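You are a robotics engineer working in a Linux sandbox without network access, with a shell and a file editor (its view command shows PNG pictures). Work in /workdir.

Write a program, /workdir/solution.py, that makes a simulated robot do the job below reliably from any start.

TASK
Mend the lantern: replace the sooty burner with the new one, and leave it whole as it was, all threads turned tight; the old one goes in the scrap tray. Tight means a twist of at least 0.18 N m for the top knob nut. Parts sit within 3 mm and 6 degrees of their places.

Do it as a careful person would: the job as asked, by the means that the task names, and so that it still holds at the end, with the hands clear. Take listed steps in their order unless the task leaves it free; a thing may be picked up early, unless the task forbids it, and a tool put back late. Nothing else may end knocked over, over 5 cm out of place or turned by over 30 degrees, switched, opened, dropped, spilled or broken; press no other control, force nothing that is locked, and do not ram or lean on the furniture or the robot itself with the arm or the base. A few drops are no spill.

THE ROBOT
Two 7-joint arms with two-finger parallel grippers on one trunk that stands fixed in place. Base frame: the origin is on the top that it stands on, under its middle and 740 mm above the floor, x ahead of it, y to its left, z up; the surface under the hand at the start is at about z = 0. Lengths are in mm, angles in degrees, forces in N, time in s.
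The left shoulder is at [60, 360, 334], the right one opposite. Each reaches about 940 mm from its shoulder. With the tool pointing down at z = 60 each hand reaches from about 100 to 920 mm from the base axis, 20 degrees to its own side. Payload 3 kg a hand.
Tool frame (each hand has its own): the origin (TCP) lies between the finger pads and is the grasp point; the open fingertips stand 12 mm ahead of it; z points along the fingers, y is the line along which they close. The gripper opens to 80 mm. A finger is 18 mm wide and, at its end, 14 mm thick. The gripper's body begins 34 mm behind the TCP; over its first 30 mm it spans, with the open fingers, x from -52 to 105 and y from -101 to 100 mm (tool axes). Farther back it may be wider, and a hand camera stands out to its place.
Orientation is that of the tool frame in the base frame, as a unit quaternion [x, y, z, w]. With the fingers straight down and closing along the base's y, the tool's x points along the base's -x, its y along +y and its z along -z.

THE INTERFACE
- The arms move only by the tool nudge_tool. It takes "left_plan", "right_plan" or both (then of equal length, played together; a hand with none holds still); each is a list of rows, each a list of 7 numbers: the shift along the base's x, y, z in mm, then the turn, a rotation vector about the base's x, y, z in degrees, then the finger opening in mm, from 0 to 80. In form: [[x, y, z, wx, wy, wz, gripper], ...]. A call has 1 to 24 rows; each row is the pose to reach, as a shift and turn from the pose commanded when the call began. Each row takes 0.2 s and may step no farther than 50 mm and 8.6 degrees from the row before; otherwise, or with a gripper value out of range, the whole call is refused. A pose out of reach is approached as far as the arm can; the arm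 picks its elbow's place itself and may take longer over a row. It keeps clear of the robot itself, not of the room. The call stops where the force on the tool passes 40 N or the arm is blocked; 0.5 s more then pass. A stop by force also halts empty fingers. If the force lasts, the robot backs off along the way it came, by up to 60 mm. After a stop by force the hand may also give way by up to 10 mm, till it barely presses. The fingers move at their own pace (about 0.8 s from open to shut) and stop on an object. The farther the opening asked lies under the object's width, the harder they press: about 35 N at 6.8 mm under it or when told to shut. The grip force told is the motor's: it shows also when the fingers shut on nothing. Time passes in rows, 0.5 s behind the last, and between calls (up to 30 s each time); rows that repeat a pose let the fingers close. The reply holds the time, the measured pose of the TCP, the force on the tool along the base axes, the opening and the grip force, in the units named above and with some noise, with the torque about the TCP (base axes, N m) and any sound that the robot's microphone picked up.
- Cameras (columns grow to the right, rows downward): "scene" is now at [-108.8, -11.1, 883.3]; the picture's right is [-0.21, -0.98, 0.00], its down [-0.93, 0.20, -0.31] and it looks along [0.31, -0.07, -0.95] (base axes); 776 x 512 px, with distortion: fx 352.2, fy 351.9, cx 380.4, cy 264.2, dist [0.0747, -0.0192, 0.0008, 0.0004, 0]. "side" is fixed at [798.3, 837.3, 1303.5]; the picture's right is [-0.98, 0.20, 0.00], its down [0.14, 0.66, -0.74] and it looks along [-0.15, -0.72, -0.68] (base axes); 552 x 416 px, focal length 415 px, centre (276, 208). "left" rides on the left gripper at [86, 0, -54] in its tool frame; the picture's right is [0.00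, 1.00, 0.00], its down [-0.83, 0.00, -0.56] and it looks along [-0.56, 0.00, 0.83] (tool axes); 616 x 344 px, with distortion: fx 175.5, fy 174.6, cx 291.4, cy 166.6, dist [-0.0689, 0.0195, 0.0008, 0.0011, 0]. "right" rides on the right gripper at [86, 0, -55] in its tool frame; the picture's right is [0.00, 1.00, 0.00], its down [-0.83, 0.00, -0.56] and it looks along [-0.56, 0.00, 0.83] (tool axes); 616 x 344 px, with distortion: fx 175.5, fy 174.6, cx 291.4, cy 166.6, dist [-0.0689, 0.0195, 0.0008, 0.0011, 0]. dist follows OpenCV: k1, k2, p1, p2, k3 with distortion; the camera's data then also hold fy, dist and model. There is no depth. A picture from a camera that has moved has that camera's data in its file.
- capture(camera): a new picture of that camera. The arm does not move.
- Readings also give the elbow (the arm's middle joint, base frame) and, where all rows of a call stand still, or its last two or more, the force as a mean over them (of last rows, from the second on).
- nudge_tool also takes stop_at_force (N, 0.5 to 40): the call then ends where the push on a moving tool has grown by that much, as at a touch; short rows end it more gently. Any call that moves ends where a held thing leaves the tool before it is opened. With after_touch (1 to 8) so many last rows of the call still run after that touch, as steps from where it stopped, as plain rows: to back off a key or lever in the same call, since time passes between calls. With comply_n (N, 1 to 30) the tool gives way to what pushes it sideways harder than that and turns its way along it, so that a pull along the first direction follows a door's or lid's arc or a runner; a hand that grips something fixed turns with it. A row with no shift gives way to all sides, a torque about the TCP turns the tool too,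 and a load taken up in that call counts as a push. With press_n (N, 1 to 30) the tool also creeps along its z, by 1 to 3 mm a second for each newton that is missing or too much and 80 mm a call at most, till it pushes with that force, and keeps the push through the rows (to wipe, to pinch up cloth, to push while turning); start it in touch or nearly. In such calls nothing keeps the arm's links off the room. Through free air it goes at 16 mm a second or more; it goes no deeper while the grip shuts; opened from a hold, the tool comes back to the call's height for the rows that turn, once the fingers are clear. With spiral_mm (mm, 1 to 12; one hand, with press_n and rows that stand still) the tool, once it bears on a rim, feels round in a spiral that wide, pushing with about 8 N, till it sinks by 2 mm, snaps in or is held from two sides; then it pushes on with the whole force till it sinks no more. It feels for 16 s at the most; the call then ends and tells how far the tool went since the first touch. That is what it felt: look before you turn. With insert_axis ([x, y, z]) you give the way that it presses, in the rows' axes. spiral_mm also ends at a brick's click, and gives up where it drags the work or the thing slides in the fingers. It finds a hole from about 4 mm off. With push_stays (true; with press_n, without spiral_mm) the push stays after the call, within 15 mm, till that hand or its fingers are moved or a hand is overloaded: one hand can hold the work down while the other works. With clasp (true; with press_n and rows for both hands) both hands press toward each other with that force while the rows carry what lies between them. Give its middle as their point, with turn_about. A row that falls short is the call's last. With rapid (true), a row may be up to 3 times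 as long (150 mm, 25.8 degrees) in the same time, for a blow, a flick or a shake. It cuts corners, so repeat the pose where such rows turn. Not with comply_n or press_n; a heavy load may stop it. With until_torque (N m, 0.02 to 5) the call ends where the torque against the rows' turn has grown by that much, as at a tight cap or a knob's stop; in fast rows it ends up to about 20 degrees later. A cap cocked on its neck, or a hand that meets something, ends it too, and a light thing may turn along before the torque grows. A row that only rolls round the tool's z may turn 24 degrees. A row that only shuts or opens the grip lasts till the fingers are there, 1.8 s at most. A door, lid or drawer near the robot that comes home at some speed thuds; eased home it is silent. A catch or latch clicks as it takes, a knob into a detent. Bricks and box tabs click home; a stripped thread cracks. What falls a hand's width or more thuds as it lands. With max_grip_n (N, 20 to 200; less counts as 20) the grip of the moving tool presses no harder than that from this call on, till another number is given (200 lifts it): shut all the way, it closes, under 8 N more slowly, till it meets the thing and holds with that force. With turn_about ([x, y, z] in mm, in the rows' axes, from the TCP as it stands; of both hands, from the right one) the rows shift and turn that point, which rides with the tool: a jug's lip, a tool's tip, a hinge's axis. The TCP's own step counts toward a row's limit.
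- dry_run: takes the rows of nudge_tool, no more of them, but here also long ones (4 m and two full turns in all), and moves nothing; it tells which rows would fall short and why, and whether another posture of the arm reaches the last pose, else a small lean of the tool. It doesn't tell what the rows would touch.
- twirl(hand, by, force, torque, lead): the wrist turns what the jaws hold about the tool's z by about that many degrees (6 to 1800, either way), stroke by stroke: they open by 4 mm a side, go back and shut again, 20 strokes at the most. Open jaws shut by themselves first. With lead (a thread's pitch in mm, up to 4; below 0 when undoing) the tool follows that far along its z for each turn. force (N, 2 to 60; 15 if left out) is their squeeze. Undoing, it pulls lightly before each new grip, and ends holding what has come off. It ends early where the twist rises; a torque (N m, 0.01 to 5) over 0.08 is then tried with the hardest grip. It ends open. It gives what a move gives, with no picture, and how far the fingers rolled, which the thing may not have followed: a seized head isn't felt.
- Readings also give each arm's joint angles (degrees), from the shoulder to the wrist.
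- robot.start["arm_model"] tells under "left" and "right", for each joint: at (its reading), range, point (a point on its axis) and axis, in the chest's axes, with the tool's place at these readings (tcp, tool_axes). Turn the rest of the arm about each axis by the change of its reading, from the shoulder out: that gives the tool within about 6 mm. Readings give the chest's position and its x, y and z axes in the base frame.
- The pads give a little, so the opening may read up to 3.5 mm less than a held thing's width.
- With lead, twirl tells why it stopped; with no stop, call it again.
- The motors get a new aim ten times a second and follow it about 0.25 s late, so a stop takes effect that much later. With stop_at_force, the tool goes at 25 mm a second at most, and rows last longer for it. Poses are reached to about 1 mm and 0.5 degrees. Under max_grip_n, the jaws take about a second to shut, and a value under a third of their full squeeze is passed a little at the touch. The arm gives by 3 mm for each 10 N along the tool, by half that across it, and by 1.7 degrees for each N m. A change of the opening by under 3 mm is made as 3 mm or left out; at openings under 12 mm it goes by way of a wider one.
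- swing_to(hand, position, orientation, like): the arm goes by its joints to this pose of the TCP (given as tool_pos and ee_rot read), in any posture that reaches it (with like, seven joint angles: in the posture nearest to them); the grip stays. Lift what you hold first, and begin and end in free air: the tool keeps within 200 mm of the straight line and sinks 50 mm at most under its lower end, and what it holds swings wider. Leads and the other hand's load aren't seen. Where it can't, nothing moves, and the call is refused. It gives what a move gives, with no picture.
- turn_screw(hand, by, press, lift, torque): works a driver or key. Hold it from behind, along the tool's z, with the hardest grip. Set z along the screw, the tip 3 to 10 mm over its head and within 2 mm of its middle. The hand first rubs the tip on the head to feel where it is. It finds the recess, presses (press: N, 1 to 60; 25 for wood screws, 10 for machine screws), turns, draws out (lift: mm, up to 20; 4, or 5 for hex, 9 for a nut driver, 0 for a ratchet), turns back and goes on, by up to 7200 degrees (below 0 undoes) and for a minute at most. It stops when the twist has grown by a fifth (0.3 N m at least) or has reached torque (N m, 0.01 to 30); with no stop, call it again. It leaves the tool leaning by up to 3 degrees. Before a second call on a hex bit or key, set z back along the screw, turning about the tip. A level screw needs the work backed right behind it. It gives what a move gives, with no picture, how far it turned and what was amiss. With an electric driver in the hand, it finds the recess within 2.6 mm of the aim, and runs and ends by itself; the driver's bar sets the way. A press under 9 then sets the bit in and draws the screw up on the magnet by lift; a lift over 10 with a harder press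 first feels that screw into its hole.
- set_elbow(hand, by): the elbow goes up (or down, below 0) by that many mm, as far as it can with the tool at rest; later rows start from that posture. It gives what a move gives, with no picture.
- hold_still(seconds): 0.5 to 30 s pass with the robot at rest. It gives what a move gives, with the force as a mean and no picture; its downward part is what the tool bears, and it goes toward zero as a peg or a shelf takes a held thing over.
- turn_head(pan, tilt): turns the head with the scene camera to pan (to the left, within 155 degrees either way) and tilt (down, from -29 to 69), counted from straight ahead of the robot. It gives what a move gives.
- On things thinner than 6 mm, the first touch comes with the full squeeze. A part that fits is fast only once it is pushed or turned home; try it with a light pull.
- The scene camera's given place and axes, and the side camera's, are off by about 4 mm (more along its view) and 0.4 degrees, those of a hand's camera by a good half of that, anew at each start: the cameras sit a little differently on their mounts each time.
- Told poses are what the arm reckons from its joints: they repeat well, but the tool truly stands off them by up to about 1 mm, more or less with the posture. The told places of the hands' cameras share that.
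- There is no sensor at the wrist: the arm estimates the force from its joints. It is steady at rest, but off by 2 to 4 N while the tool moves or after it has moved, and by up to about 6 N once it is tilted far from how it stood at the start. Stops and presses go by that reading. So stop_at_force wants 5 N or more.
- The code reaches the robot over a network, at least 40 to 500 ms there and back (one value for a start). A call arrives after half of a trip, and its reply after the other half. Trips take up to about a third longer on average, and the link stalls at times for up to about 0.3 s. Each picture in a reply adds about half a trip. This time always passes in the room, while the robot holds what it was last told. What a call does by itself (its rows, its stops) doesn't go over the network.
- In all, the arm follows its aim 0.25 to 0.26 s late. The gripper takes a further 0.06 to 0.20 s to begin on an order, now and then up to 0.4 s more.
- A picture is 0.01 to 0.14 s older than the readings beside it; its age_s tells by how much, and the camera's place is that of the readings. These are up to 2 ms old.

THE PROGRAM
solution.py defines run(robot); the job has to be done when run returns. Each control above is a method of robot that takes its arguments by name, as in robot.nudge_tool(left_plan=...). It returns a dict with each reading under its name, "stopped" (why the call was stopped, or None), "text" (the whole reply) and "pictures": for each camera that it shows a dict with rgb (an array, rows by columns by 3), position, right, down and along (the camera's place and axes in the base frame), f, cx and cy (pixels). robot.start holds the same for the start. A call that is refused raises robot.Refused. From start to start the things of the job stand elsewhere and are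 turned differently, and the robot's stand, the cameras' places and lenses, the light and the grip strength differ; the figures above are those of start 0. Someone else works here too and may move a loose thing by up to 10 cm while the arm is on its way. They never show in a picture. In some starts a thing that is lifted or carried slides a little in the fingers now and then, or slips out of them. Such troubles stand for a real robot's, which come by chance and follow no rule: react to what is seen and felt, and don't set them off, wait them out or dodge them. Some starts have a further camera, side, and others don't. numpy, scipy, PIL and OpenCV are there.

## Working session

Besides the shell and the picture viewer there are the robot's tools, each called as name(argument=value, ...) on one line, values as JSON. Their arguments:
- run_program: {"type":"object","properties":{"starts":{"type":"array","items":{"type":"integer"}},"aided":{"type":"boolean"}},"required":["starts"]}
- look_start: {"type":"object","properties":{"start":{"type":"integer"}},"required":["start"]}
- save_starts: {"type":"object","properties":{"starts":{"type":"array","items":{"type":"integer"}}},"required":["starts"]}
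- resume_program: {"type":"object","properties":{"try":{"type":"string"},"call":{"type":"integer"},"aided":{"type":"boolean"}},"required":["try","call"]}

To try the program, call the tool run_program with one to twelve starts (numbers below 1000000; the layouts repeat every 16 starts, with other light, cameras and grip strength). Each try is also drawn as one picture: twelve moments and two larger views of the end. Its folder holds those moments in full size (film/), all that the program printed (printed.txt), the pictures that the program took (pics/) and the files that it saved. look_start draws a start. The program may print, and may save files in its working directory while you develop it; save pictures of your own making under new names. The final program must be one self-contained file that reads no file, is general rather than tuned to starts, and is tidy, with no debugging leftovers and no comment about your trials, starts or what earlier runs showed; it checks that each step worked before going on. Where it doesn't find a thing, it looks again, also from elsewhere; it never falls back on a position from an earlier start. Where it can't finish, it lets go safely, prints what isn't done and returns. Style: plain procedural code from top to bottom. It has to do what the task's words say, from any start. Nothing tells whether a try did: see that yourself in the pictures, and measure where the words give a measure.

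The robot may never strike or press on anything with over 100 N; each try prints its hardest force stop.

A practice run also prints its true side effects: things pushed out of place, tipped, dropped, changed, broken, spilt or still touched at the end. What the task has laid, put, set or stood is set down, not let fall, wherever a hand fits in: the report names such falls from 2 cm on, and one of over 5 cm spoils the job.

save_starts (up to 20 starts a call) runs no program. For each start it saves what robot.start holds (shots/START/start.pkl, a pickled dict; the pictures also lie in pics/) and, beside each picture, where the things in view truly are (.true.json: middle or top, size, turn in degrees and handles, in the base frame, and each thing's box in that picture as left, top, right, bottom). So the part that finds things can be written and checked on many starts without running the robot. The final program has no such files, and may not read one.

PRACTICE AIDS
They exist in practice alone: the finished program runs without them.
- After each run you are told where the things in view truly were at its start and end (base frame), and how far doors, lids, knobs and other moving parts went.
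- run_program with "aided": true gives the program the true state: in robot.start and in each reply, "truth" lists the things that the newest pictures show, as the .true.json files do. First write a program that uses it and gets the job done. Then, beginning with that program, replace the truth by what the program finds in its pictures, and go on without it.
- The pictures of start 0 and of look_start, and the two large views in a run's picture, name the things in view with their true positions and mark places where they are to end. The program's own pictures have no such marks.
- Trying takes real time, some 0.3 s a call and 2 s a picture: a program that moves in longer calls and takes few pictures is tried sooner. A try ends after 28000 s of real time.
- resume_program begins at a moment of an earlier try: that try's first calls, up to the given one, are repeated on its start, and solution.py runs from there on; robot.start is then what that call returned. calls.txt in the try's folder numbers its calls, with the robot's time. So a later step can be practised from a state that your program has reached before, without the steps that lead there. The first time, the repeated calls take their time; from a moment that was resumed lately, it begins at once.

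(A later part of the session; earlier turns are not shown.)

```bash
cd /workdir; wc -l src/*.py dev/*.py | tail -40; cat dev/build.sh; cat src/p0_head.py src/p1_arm.py
```

```text
    22 dev/an2.py
    11 dev/an3.py
    21 dev/an4.py
    18 dev/body0.py
    12 dev/d1.py
    14 dev/d2.py
     7 dev/d3.py
    16 dev/drawarm.py
    18 dev/e1.py
    18 dev/e2.py
     6 dev/e3.py
    25 dev/e4.py
     5 dev/ed.py
    52 dev/hooks.py
    30 dev/kin.py
    10 dev/layouts.py
    43 dev/lib0.py
    78 dev/mock.py
    17 dev/mont.py
    45 dev/mot0.py
    12 dev/shots.py
  1175 dev/sol_mock.py
    11 dev/t1.py
    11 dev/t10.py
    10 dev/t11.py
     9 dev/t12.py
    14 dev/t13.py
    14 dev/t14.py
    25 dev/t2.py
     9 dev/t3.py
    12 dev/t4.py
    23 dev/t5.py
    12 dev/t6.py
    10 dev/t7.py
    11 dev/t8.py
    11 dev/t9.py
    30 dev/vis0.py
    12 dev/why.py
    27 dev/x1.py
  3049 total
#!/bin/bash
# build.sh aided|logged|final [out]
cd /workdir; OUT=${2:-solution.py}
case $1 in
 aided) F="src/p0_head.py src/p1_arm.py src/p2_plan.py src/p3_move.py src/p4_know.py src/p5_job.py dev/aided.py dev/hooks.py";;
 logged) F="src/p[0-9]*.py dev/hooks.py";;
 final) F="src/p[0-9]*.py";;
esac
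python3 - $OUT $F <<'P'
import sys,glob
parts=[open(f).read().strip('\n') for a in sys.argv[2:] for f in sorted(glob.glob(a))]
open(sys.argv[1],'w').write('\n\n\n'.join(parts)+'\n')
P
python3 -m py_compile $OUT && wc -l $OUT
"""Mend the lantern: take it apart, change the burner, put it together and tighten the nut.

Lengths are in mm, angles in degrees.  A pose is (x, y, z, heading, tilt): the fingers point
toward the heading, raised from straight down by the tilt, with the hand camera on top.
"""
import cv2
import numpy as np
from scipy.sparse.csgraph import dijkstra
from scipy.spatial.transform import Rotation


class Trouble(Exception):
    """The job cannot go on."""


class Dropped(Exception):
    """A part has left the fingers."""


# The parts on the lantern's rod, from the top down.  seat: height of the foot on the lantern;
# grip: height of the TCP over the foot; back: how far the TCP stays short of the axis, so that the
# rod clears the hand camera; width: what the fingers close on; squeeze: their force in N.
PART_KEYS = ('seat', 'height', 'radius', 'grip', 'back', 'tilt', 'width', 'squeeze')
PARTS = {name: dict(zip(PART_KEYS, values)) for name, values in {
    'nut': (190, 21, 15, 18, 0, 0, 28.2, 30),
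    'shade': (160, 30, 62, 30.5, 0, 30, 39.1, 30),
    'chimney': (149, 23, 25, 20, 0, 30, 49, 25),
    'shield': (145, 17, 33, 20.5, 0, 30, 22, 30),
    'globe': (75, 70, 29, 63, 0, 50, 57.4, 20),
    'mantle': (99, 36, 14, 27, 0, 50, 26, 20),
    'sooty burner': (75, 24, 17, 28.5, 3, 61, 20.1, 30),
    'burner': (75, 24, 17, 28.5, 3, 61, 20.1, 30)}.items()}
COVERS = ['shade', 'chimney', 'shield', 'globe', 'mantle']
ROD_TOP, PITCH, THREAD_TURN = 198, 1, 2200
NUT_GRIP = PARTS['nut']['seat'] + PARTS['nut']['grip']
GIVE = 0.3  # how far the arm gives along the tool, in mm for each newton

# ---------------------------------------------------------------- the arms

SIDE = {'left': 1, 'right': -1}
OTHER = {'left': 'right', 'right': 'left'}
LOWEST = np.array([-164, -99, -164, 6, -164, -33, -209.])
HIGHEST = np.array([164, 99, 164, 174, 164, 179, 119.])
# The joints and the TCP of the upright right arm, from its shoulder.
POINTS = np.array([[0, 0, 0], [0, 0, 0], [0, 0, 316], [82.5, 0, 316], [0, 0, 700], [0, 0, 700],
                   [-88, 0, 807], [-88, 0, 907.]])
# Its shape as capsules: link, the two ends, radius.  Link 8 is the hand, counted from the TCP.
CAPSULES = [
    (0, (0, 0, -290), (0, 0, -200), 62), (0, (-90, 0, -285), (-45, 0, -285), 62),
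    (1, (0, 0, -170), (0, -20, -90), 60), (1, (0, -40, -50), (0, -75, 0), 58),
    (2, (0, 75, 0), (0, -20, 0), 58), (2, (0, 45, 45), (0, 20, 90), 58), (2, (0, 10, 140), (0, 0, 190), 58),
    (3, (10, 10, 250), (82, 60, 316), 55), (4, (82, 0, 316), (82, -60, 316), 53),
    (4, (45, -35, 350), (10, -10, 385), 55), (5, (0, 0, 440), (0, 10, 490), 57),
    (5, (0, 55, 530), (0, 92, 655), 38), (5, (0, 82, 700), (0, 40, 700), 50),
    (6, (0, -5, 700), (-45, 0, 695), 47), (6, (-88, 0, 665), (-88, 0, 735), 46),
    (7, (-88, 0, 775), (-88, 0, 775), 46), (8, (0, -75, -124), (0, 75, -124), 22),
    (8, (0, -72, -72), (0, 72, -72), 32), (8, (0, -82, -52), (0, 82, -52), 20),
    (8, (-38, -40, -58), (-38, 40, -58), 17), (8, (45, 0, -88), (45, 0, -88), 14),
    (8, (89, 0, -66), (89, 0, -66), 23)]
FINGER = np.array([[0, 7, 2, 11], [0, 13, -14, 12], [0, 20, -28, 13.]])
SWIVELS = np.array([1, 18, -18, 36, -36, 54, -54, 72, -72, 90, -90.])
# Resting postures that keep the shoulder housings and the forearms away from the work.
REST = {'left': np.array([-80, -4, 98, 42, 0, 40, -20.]), 'right': np.array([-112, 12, 107, 48, 0, 42, -20.])}


def capsule_balls(a, b, radius):
    a, b = np.array(a, float), np.array(b, float)
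    count = 1 + int(np.ceil(np.linalg.norm(b - a) / (1.2 * radius)))
    return np.column_stack([np.linspace(a, b, count), np.full(count, radius)])


BALL_LINK = np.concatenate([[c[0]] * len(capsule_balls(*c[1:])) for c in CAPSULES])
BALLS = np.vstack([capsule_balls(*c[1:]) for c in CAPSULES])
# The head's mast with its foot and bracket, and the space behind it, which the arms stay out of.
MAST = np.vstack([capsule_balls((-5, 0, 100), (-145, 0, 850), 22), capsule_balls((0, 0, 0), (0, 0, 45), 52),
                  capsule_balls((-90, 0, 90), (58, 0, 90), 27), capsule_balls((-150, 0, 100), (-290, 0, 850), 60)])
COLUMNS = np.vstack([capsule_balls((60, y, 50), (60, y, 334), 75) for y in (360, -360)])


def wrapped(angle):
    return (np.asarray(angle) + 180) % 360 - 180


def tool_axes(pose):
    """The tool's x, y and z axes as the columns of a matrix."""
    heading, tilt = np.radians(pose[..., 3]), np.radians(pose[..., 4])
    ch, sh, ct, st = np.cos(heading), np.sin(heading), np.cos(tilt), np.sin(tilt)
    return np.stack([np.stack([ch * ct, sh, ch * st], -1), np.stack([sh * ct, -ch, sh * st], -1),
                     np.stack([st, 0 * st, -ct], -1)], -2)


def link_frames(hand, q):
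    """For n postures: the axes (n, 9, 3, 3) and origins (n, 9, 3) of the base, the links and the TCP."""
    axes = np.tile(np.eye(3), (len(q), 9, 1, 1))
    origins = np.tile([60., 360 * SIDE[hand], 334], (len(q), 9, 1))
    for i in range(8):
        axes[:, i + 1] = axes[:, i]
        origins[:, i + 1] = origins[:, i] + axes[:, i] @ (POINTS[i] - POINTS[max(i - 1, 0)])
        if i < 7:
            angle = np.radians(q[:, i:i + 1]) * (1 if i % 2 else -SIDE[hand])
            a, b = (2, 0) if i % 2 else (0, 1)
            axes[:, i + 1, :, a] = np.cos(angle) * axes[:, i, :, a] + np.sin(angle) * axes[:, i, :, b]
            axes[:, i + 1, :, b] = np.cos(angle) * axes[:, i, :, b] - np.sin(angle) * axes[:, i, :, a]
    return axes, origins


def arm_balls(hand, q, gap=80):
    """Balls that cover the arm: centres (n, b, 3), radii and links."""
    axes, origins = link_frames(hand, q)
    finger = FINGER + [0, gap / 2, 0, 0]
    balls = np.vstack([BALLS, finger, finger * [1, -1, 1, 1]])
    link = np.concatenate([BALL_LINK, [8] * 6])
    local = (balls[:, :3] - np.vstack([POINTS[:1], POINTS[:7], POINTS[:1]])[link]) * [1, -SIDE[hand], 1]
    centres = [origins[:, k, None] + local[link == k] @ axes[:, k].transpose(0, 2, 1) for k in range(9)]
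    return np.concatenate(centres, 1), balls[:, 3], link


def track(hand, q, poses, rounds=2):
    """Move the postures to the poses by the least joint motion, as the arm does.

    Also gives a slack that is small where the arm falls short or comes near a singular posture.
    """
    goal = tool_axes(poses)
    for _ in range(rounds):
        axes, origins = link_frames(hand, q)
        spin = np.stack([axes[:, i + 1, :, 1] if i % 2 else -SIDE[hand] * axes[:, i + 1, :, 2] for i in range(7)], 1)
        jacobian = np.concatenate([np.cross(spin, origins[:, 8:] - origins[:, 1:8]), 300 * spin], 2)
        error = np.hstack([poses[:, :3] - origins[:, 8], 150 * np.cross(axes[:, 8], goal, axis=1).sum(2)])
        square = jacobian.transpose(0, 2, 1) @ jacobian + 30 * np.eye(6)
        step = np.degrees(jacobian @ np.linalg.solve(square, error[..., None]))[..., 0]
        q = q + step * np.minimum(1, 20 / (np.abs(step).max(1, keepdims=True) + 1e-9))
    return q, np.minimum(60 - 20 * np.abs(error).max(1), np.sqrt(np.linalg.eigvalsh(square)[:, 0]) / 2 - 24)


def postures(hand, poses):
    """For each pose a posture for each swivel of the elbow, in one stack (poses x swivels, 7)."""
    poses = np.repeat(poses, len(SWIVELS), 0)
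    goal, signs = tool_axes(poses), np.array([-SIDE[hand], 1, -SIDE[hand]])
    wrist = poses[:, :3] - 207 * goal[:, :, 2] - [60, 360 * SIDE[hand], 334]
    way = wrist / np.linalg.norm(wrist, axis=1, keepdims=True)
    span = np.clip(np.linalg.norm(wrist, axis=1) - 50, 230, 690)
    bend = np.degrees(np.arccos((span ** 2 - 326.6 ** 2 - 392.8 ** 2) / (2 * 326.6 * 392.8)))
    lift = np.degrees(np.arccos((span ** 2 + 326.6 ** 2 - 392.8 ** 2) / (2 * 326.6 * span)))
    upper = np.column_stack([np.arctan2(way[:, 1], way[:, 0]), np.radians(75.4 - lift) - np.arcsin(way[:, 2])])
    swivel = Rotation.from_rotvec(way * np.resize(SWIVELS, len(poses))[:, None], degrees=True)
    shoulder = (swivel * Rotation.from_euler('ZY', upper)).as_euler('ZYZ', degrees=True) * signs
    mirrored = wrapped(shoulder * [1, -1, 1] + [180, 0, 180])
    nearer = np.abs(mirrored).sum(1, keepdims=True) < np.abs(shoulder).sum(1, keepdims=True)
    q = np.column_stack([np.where(nearer, mirrored, shoulder), bend + 26.8, np.zeros((len(poses), 3))])
    remaining = link_frames(hand, q)[0][:, 4].transpose(0, 2, 1) @ goal
    q[:, 4:] = Rotation.from_matrix(remaining).as_euler('ZYZ', degrees=True) * signs
    middle = (LOWEST + HIGHEST) / 2
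    return wrapped(track(hand, q, poses, 12)[0] - middle) + middle


def distances(a, b):
    """Between all points of a (..., i, 3) and of b (..., j, 3)."""
    square = (a ** 2).sum(-1)[..., None] + (b ** 2).sum(-1)[..., None, :] - 2 * a @ np.swapaxes(b, -1, -2)
    return np.sqrt(np.maximum(square, 0))


def block_distances(points, blocks):
    """From points to upright blocks with round corners: x, y, turn, half length, half width, radius, top."""
    x, y, turn, length, width, radius, top = np.asarray(blocks, np.float32).reshape(-1, 7).T
    points = points.astype(np.float32)
    dx, dy, c, s = points[..., :1] - x, points[..., 1:2] - y, np.cos(np.radians(turn)), np.sin(np.radians(turn))
    along, across = np.maximum(np.abs(dx * c + dy * s) - length, 0), np.maximum(np.abs(dy * c - dx * s) - width, 0)
    beside, above = np.sqrt(along ** 2 + across ** 2) - radius, points[..., 2:] - top
    return np.sqrt(np.maximum(beside, 0) ** 2 + np.maximum(above, 0) ** 2) + np.minimum(np.maximum(beside, above), 0)


def slack(world, hand, q, gap=80, load=None):
    """How much room each posture has beyond the safety margins.

    load is the radius of a held part and how far it hangs under the TCP.
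    """
    centres, radii, link = arm_balls(hand, q, gap)
    outer, inner, in_hand = link >= 3, link <= 2, link == 8
    tcp = link_frames(hand, q)[1][:, 8]
    other, other_radii, _ = arm_balls(OTHER[hand], world['joints'][OTHER[hand]][None])
    fixed = np.vstack([np.column_stack([other[0], other_radii + 24]), MAST + [0, 0, 0, 18]]).astype(np.float32)
    room = [(distances(centres[:, outer].astype(np.float32), fixed[:, :3]) - fixed[:, 3]).min(2) - radii[outer],
            (distances(centres[:, link >= 6], centres[:, inner]) - radii[inner]).min(2) - radii[link >= 6] - 24,
            np.minimum(q - LOWEST, HIGHEST - q) - 5]
    blocks = np.vstack(list(world['blocks'].values()))
    handled = np.hypot(tcp[:, :1] - blocks[:, 0], tcp[:, 1:2] - blocks[:, 1]) < 12
    apart = block_distances(centres[:, outer], blocks) - (radii + np.where(in_hand, 5, 14))[outer, None]
    room.append(np.where(handled[:, None] & in_hand[outer, None], 99, apart).min(2))
    arm = outer & ~in_hand
    room.append(centres[:, arm, 2] - radii[arm] - 14)
    room += [780 - np.abs(centres[:, outer, 1]) - radii[outer], centres[:, outer, 0] - radii[outer] + 330]
    if load:
        grown = blocks + [0, 0, 0, 0, 0, load[0], 0]
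        room.append(np.where(handled, 99, block_distances(tcp - [0, 0, load[1]], grown) - 5))
        room.append(distances(tcp - [0, 0, load[1] / 2], fixed[:, :3]) - fixed[:, 3] - load[0] + 8)
    return np.hstack(room).min(1)


def between(a, b, mm=45, degrees=7.5):
    """The poses from a (left out) to b in even steps; a and b may be stacks of poses."""
    change = np.abs(b - a)
    steps = max(np.linalg.norm(change[..., :3], axis=-1).max() / mm,
                np.linalg.norm(change[..., 3:], axis=-1).max() / degrees, 1)
    return np.linspace(a, b, int(np.ceil(steps)) + 1)[1:]


def follow(world, hand, q, paths, gap=80, load=None):
    """Play n paths (n, k, 5) from the postures q: the last postures and the least slack on the way."""
    q, least = q.copy(), np.full(len(q), 99.)
    for k in range(1, paths.shape[1]):
        alive = np.flatnonzero(least > -12)
        if len(alive) == 0 or np.allclose(paths[alive, k - 1], paths[alive, k]):
            continue
        for poses in between(paths[alive, k - 1], paths[alive, k], 45, 12):
            keep = least[alive] > -12
            now = alive[keep]
            if len(now):
                moved, ease = track(hand, q[now], poses[keep], 3)
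                smooth = 2 * (32 - np.abs(moved - q[now]).max(1))
                least[now] = np.minimum.reduce([least[now], ease, smooth, slack(world, hand, moved, gap, load)])
                q[now] = moved
    return q, least
```

```bash
cd /workdir; cat src/p2_plan.py src/p3_move.py
```

```text
# ---------------------------------------------------------------- planning

AMPLE, SCANT = 6, -8
TRAVEL_HEIGHT, SWING_HEIGHT = 245, 330
HEADINGS = np.arange(-180, 180, 5.)


def at_height(poses, z):
    poses = np.array(poses, float)
    poses[..., 2] = z
    return poses


def visits(x, y, steps, headings=HEADINGS):
    """A chain of poses for each place and heading (n, k, 5); a step is (distance back, z, tilt)."""
    back, z, tilt = np.array(steps, float).T
    x, y, headings = (np.reshape(values, (-1, 1)) for values in (x, y, headings))
    x, y = x - back * np.cos(np.radians(headings)), y - back * np.sin(np.radians(headings))
    return np.stack(np.broadcast_arrays(x, y, z, headings, tilt), -1)


def promising(world, hand, chains, costs, gap):
    """The chains, with their costs, that leave room for the hand and the wrist at their lowest pose."""
    poses = chains[:, chains[0, :, 2].argmin()] if len(chains) else np.zeros((0, 5))
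    axes, finger = tool_axes(poses), FINGER + [0, gap / 2, 0, 0]
    balls = np.vstack([BALLS[BALL_LINK == 8], finger, finger * [1, -1, 1, 1], [[0, 0, -132, 55], [0, 0, -200, 55]]])
    centres = poses[:, None, :3] + balls[:, :3] @ axes.transpose(0, 2, 1)
    blocks = np.vstack(list(world['blocks'].values()))
    handled = np.hypot(poses[:, :1] - blocks[:, 0], poses[:, 1:2] - blocks[:, 1]) < 12
    apart = np.where(handled[:, None], 99, block_distances(centres, blocks)).min(2)
    body = np.vstack([MAST + [0, 0, 0, 13], COLUMNS])
    room = (np.minimum(apart, (distances(centres, body[:, :3]) - body[:, 3]).min(2)) - balls[:, 3] - 5).min(1)
    reach = np.linalg.norm(centres[:, -1] - [60, 360 * SIDE[hand], 334], axis=1)
    keep = (room > SCANT) & (reach > 170) & (reach < 790)
    return chains[keep], (costs + np.maximum(2 * AMPLE - room, 0) / 2 + np.maximum(300 - reach, 0) / 40)[keep]


def straight_ways(world, hand, chains, costs, gap, load):
    """Ways up, across and through a chain that keep the arm's posture: (score, slack, path), best first."""
    start, q, found = world['pose'][hand], world['joints'][hand][None], []
    chains = chains.copy()
    turns = wrapped(chains[:, 0, 3] - start[3])
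    chains[..., 3] += (start[3] + turns - chains[:, 0, 3])[:, None]
    costs = costs + np.abs(turns) / 40
    for level, extra in ((max(TRAVEL_HEIGHT, 215 + (load[1] if load else 0)), 0), (380, 2)):
        up = at_height(start, max(level, start[2]))
        risen = q
        for pose in between(start, up):
            risen = track(hand, risen, pose[None], 3)[0]
        if extra and slack(world, hand, risen, gap, load)[0] < 0:
            break
        for batch in np.split(np.argsort(costs)[:1400], [12, 90, 300, 700]):
            if len(batch) == 0 or (found and found[0][0] >= 1.5 * AMPLE - costs[batch[0]] - extra):
                break
            over = at_height(chains[batch, :1], np.maximum(level, chains[batch, :1, 2]))
            paths = np.concatenate([np.broadcast_to(up, over.shape), over, chains[batch]], 1)
            least = follow(world, hand, np.tile(risen, (len(batch), 1)), paths, gap, load)[1]
            found += [(min(room, 2 * AMPLE) - cost - extra, room, path)
                      for room, cost, path in zip(least, costs[batch], paths) if room > SCANT]
            found.sort(key=lambda way: -way[0])
    return found


def swing_slack(world, hand, q, gap, load):
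    """The slack of postures that a swing passes, where the TCP has to stay high."""
    heights = link_frames(hand, np.vstack([world['joints'][hand], q]))[1][:, 8, 2]
    return np.minimum(slack(world, hand, q, gap, load), (heights[1:] - min(270, heights[0] - 25)) / 2)


def joint_way(world, hand, goals, prices, gap, load):
    """The postures on the cheapest clear way in joint space to one of the goals; none if there is no way."""
    dice, ends = world['dice'], np.vstack([world['joints'][hand], goals, REST[hand]])
    vias = ends[0] + (ends[dice.integers(len(ends), size=900)] - ends[0]) * dice.uniform(size=(900, 1))
    vias += dice.normal(0, [32, 28, 32, 28, 20, 20, 20], vias.shape)
    nodes = np.vstack([ends, vias[swing_slack(world, hand, vias, gap, load) > 4 * AMPLE][:120]])
    weights, checked = distances(nodes, nodes) / 70 + 1, set()
    for _ in range(500):
        totals, before = dijkstra(weights, indices=0, return_predecessors=True)
        way = [1 + np.argmin(totals[1:1 + len(goals)] + prices)]
        while way[0] > 0:
            way.insert(0, before[way[0]])
        if way[0] < 0:
            break
        if checked >= set(zip(way, way[1:])):
            return nodes[way[1:]]
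        for i, j in set(zip(way, way[1:])) - checked:
            q = np.linspace(nodes[i], nodes[j], 2 + int(np.abs(nodes[j] - nodes[i]).max() / 6))[1:]
            rooms = swing_slack(world, hand, q, gap, load)
            enough = min(2 * AMPLE, rooms[-1], slack(world, hand, nodes[i][None], gap, load)[0])
            if rooms.min() < min(0, enough - 2):
                weights[i, j] = np.inf
            elif len(checked) < 200:
                weights[i, j] += max(enough - rooms.min(), 0)
            checked.add((i, j))
    return []


def high_postures(world, hand, chains, costs, gap, load, tries=120):
    """Postures above the chains from which they can be played: postures, slack and chain numbers, best first."""
    numbers = np.argsort(costs + world['dice'].uniform(0, 2, len(costs)))[:tries]
    bottom = chains[0, :, 2].argmin()
    q = postures(hand, chains[numbers, bottom])
    numbers = np.repeat(numbers, len(SWIVELS))
    least = np.minimum(slack(world, hand, q, gap, load), track(hand, q, chains[numbers, bottom], 1)[1])
    keep = np.argsort(costs[numbers] - np.minimum(least, 3 * AMPLE))[:150]
    back = chains[numbers[keep], bottom::-1]
    back = np.concatenate([back, at_height(back[:, -1:], np.maximum(back[:, -1:, 2], SWING_HEIGHT))], 1)
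    q, room = follow(world, hand, q[keep], back, gap, load)
    least, numbers = np.minimum(least[keep], room), numbers[keep]
    best = np.argsort(costs[numbers] - np.minimum(least, 3 * AMPLE))[:40]
    best = best[least[best] > SCANT]
    return q[best], least[best], numbers[best]
# ---------------------------------------------------------------- moving


def note(world, reply):
    world['reply'] = reply
    for hand in SIDE:
        world['joints'][hand] = np.array(reply[hand + '_joint angles'], float)
    return reply


def tool(world, hand):
    """The measured place and axes of a tool."""
    reply = world['reply']
    return np.array(reply[hand + '_tool_pos'], float), Rotation.from_quat(reply[hand + '_ee_rot']).as_matrix()


def aim_here(world, hand):
    """Take the measured pose as the commanded one, as the robot does after a stop."""
    place, axes = world['aim'][hand] = tool(world, hand)
    heading, tilt = np.degrees(np.arctan2([axes[0, 1], axes[2, 0]], [-axes[1, 1], -axes[2, 2]]))
    world['pose'][hand] = np.array([*place, heading, tilt])


def aim_at(world, pose):
    """Note the pose that the working hand has been told."""
    world['pose'][world['hand']], world['aim'][world['hand']] = pose, (pose[:3], tool_axes(pose))


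def nudge(world, rows, **options):
    return note(world, world['robot'].nudge_tool(**{world['hand'] + '_plan': np.array(rows, float).tolist()}, **options))


def rows_to(world, poses):
    place, axes = world['aim'][world['hand']]
    turns = Rotation.from_matrix(tool_axes(poses) @ axes.T).as_rotvec(degrees=True)
    return np.column_stack([poses[:, :3] - place, turns, np.full(len(poses), world['gap'][world['hand']])])


def check_held(world):
    """Raise Dropped if the part that the hand should hold has left it."""
    name = world['held']
    if name and world['reply'][world['hand'] + '_finger_gap'] < PARTS[name]['width'] - 5:
        world['held'] = None
        raise Dropped(name)


def glide(world, path, mm=45, **options):
    """Move the working hand through the poses; gives False if it was stopped or held back."""
    hand = world['hand']
    path = np.vstack([world['pose'][hand], path])
    path[:, 3] += path[0, 3] + wrapped(path[1, 3] - path[0, 3]) - path[1, 3]
    path[0] = world['pose'][hand]
    legs = [between(a, b, mm) for a, b in zip(path, path[1:]) if not np.allclose(a, b, atol=0.05)]
    poses = np.vstack([np.vstack([leg, leg[-1:]]) for leg in legs])[:-1] if legs else path[-1:]
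    while len(poses):
        turned = np.abs(poses[:24, 3:] - world['pose'][hand][3:]).sum(1) > 95
        count = turned.argmax() if turned.any() else 24
        reply = nudge(world, rows_to(world, poses[:count]), **options)
        last, poses = poses[:count][-1], poses[count:]
        aim_at(world, last)
        stopped = reply['stopped'] or 'out of reach' in reply['text']
        if stopped or np.linalg.norm(tool(world, hand)[0] - last[:3]) > 6:
            aim_here(world, hand)
            check_held(world)
            return False
    check_held(world)
    return True


def here(world, **changes):
    """The commanded pose of the working hand with some of x, y, z, heading and tilt changed."""
    pose = world['pose'][world['hand']].copy()
    for i, key in enumerate(('x', 'y', 'z', 'heading', 'tilt')):
        pose[i] = changes.get(key, pose[i])
    return pose


def set_gap(world, gap, **options):
    """Open or shut the fingers and give the opening that they reach."""
    world['gap'][world['hand']] = gap
    nudge(world, [[0, 0, 0, 0, 0, 0, gap]], **options)
    return world['reply'][world['hand'] + '_finger_gap']


def swing(world, hand, way):
    """Swing through the postures in stretches that are nearly straight; gives False if the robot refuses."""
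    for goal in way:
        start = world['joints'][hand]
        for count in (1, 2, 3, 4):
            tcp = link_frames(hand, np.linspace(start, goal, 2 * count + 1))[1][:, 8]
            sag = np.minimum(tcp[:-1:2, 2], tcp[2::2, 2]) - tcp[1::2, 2]
            if np.linalg.norm(tcp[1::2] - (tcp[:-1:2] + tcp[2::2]) / 2, axis=1).max() < 130 and sag.max() < 25:
                break
        for q in np.linspace(start, goal, count + 1)[1:]:
            axes, origins = link_frames(hand, q[None])
            try:
                reply = note(world, world['robot'].swing_to(
                    hand=hand, position=origins[0, 8].tolist(), like=q.tolist(),
                    orientation=Rotation.from_matrix(axes[0, 8]).as_quat().tolist()))
            except world['robot'].Refused:
                return False
            aim_here(world, hand)
            check_held(world)
            if reply['stopped'] or np.abs(world['joints'][hand] - q).max() > 25:
                return False
    return True


def open_gap(part):
    return min(80, part['width'] + 24)


def load_of(world):
    """The finger opening to allow for, and the radius and hang of the held part."""
    part = PARTS.get(world['held'])
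    if part:
        return open_gap(part), (part['radius'], part['grip'])
    return world['gap'][world['hand']], None


def rise(world):
    """Bring the working hand up to where it may swing."""
    x, y, z, heading, tilt = here(world)
    if z < SWING_HEIGHT - 20:
        dx, dy, turn = (grid.ravel() for grid in np.meshgrid([0, 70, -70], [0, 70, -70], [0, 20, -20]))
        chains = visits(x + dx, y + dy, [(0, SWING_HEIGHT, tilt)], heading + turn)
        ways = straight_ways(world, world['hand'], chains, np.hypot(dx, dy) / 40, *load_of(world))
        glide(world, ways[0][2] if ways and ways[0][1] > 0 else [here(world, z=max(z, TRAVEL_HEIGHT))])


def rest(world, hand):
    """Put an arm in its resting posture, well above the work."""
    world['hand'] = hand
    for _ in range(4):
        q = world['joints'][hand]
        if np.abs(q - REST[hand]).max() < 12:
            return
        rise(world)
        swing(world, hand, joint_way(world, hand, REST[hand][None], 0, *load_of(world)))
    raise Trouble('the %s arm found no way to its resting place' % hand)


def use(world, hand):
    if hand != world['hand']:
        rest(world, world['hand'])
        world['hand'] = hand


def reachable(world, path):
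    """Ask the robot whether the arm would get through the path."""
    path = np.vstack([here(world), path])
    poses = np.vstack([between(a, b, 1000, 80) for a, b in zip(path, path[1:])])
    reply = world['robot'].dry_run(**{world['hand'] + '_plan': rows_to(world, poses[:24]).tolist()})
    return 'fall short' not in reply['text']


def visit(world, chains, costs=0, upto=0):
    """Take the working hand to the best of the chains, as far as its pose number upto; gives that chain."""
    hand, (gap, load), needed = world['hand'], load_of(world), AMPLE
    chains, costs = promising(world, hand, chains, costs, gap)
    for attempt in range(6 if len(chains) else 0):
        level = np.abs(tool_axes(here(world)) - world['aim'][hand][1]).max() < 0.08 and here(world)[2] < 700
        ways = straight_ways(world, hand, chains, costs, gap, load) if level else []
        score, room = ways[0][:2] if ways else (-99, -99)
        if room < needed or score < AMPLE - 5 - costs.min():
            rooms, numbers = high_postures(world, hand, chains, costs, gap, load)[1:]
            better = len(rooms) and attempt < 2 and min(rooms[0], 2 * AMPLE) - costs[numbers[0]] > score + 5
        else:
            better = False
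        path = None if better else next((way[2] for way in ways[:4] if reachable(world, way[2])), None)
        if path is not None:
            if glide(world, path[:3 + upto]):
                path[:, 3] += here(world)[3] - path[2 + upto, 3]
                return path[2:]
            glide(world, [here(world, z=max(here(world)[2], TRAVEL_HEIGHT))], 20)
            continue
        rise(world)
        high, rooms, numbers = high_postures(world, hand, chains, costs, gap, load)
        if len(high):
            prices = costs[numbers] - np.minimum(rooms, 3 * AMPLE)
            swing(world, hand, joint_way(world, hand, high, prices, gap, load))
        needed = 0
    raise Trouble('the arm found no clear way')


def room_for(world, hand, chains, costs, gap):
    """How much room a hand has for the best few of the chains, with the other arm at rest."""
    chains, costs = promising(world, hand, chains, costs, gap)
    rooms = high_postures(dict(world, joints=REST), hand, chains, costs, gap, None)[1] if len(chains) else []
    return np.sort(np.append(rooms, [SCANT - 20] * 3))[-3:].mean()


def best_hand(world, gap, *errands):
    """The hand with the most room for all the errands (chains and costs), and that room.

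    The hand at work is kept if it has enough.
    """
    rooms = {}
    for hand in (world['hand'], OTHER[world['hand']]):
        rooms[hand] = min(room_for(world, hand, *errand, gap) for errand in errands) - 3 * len(rooms)
        if rooms[hand] >= AMPLE:
            break
    hand = max(rooms, key=rooms.get)
    return hand, rooms[hand]
```

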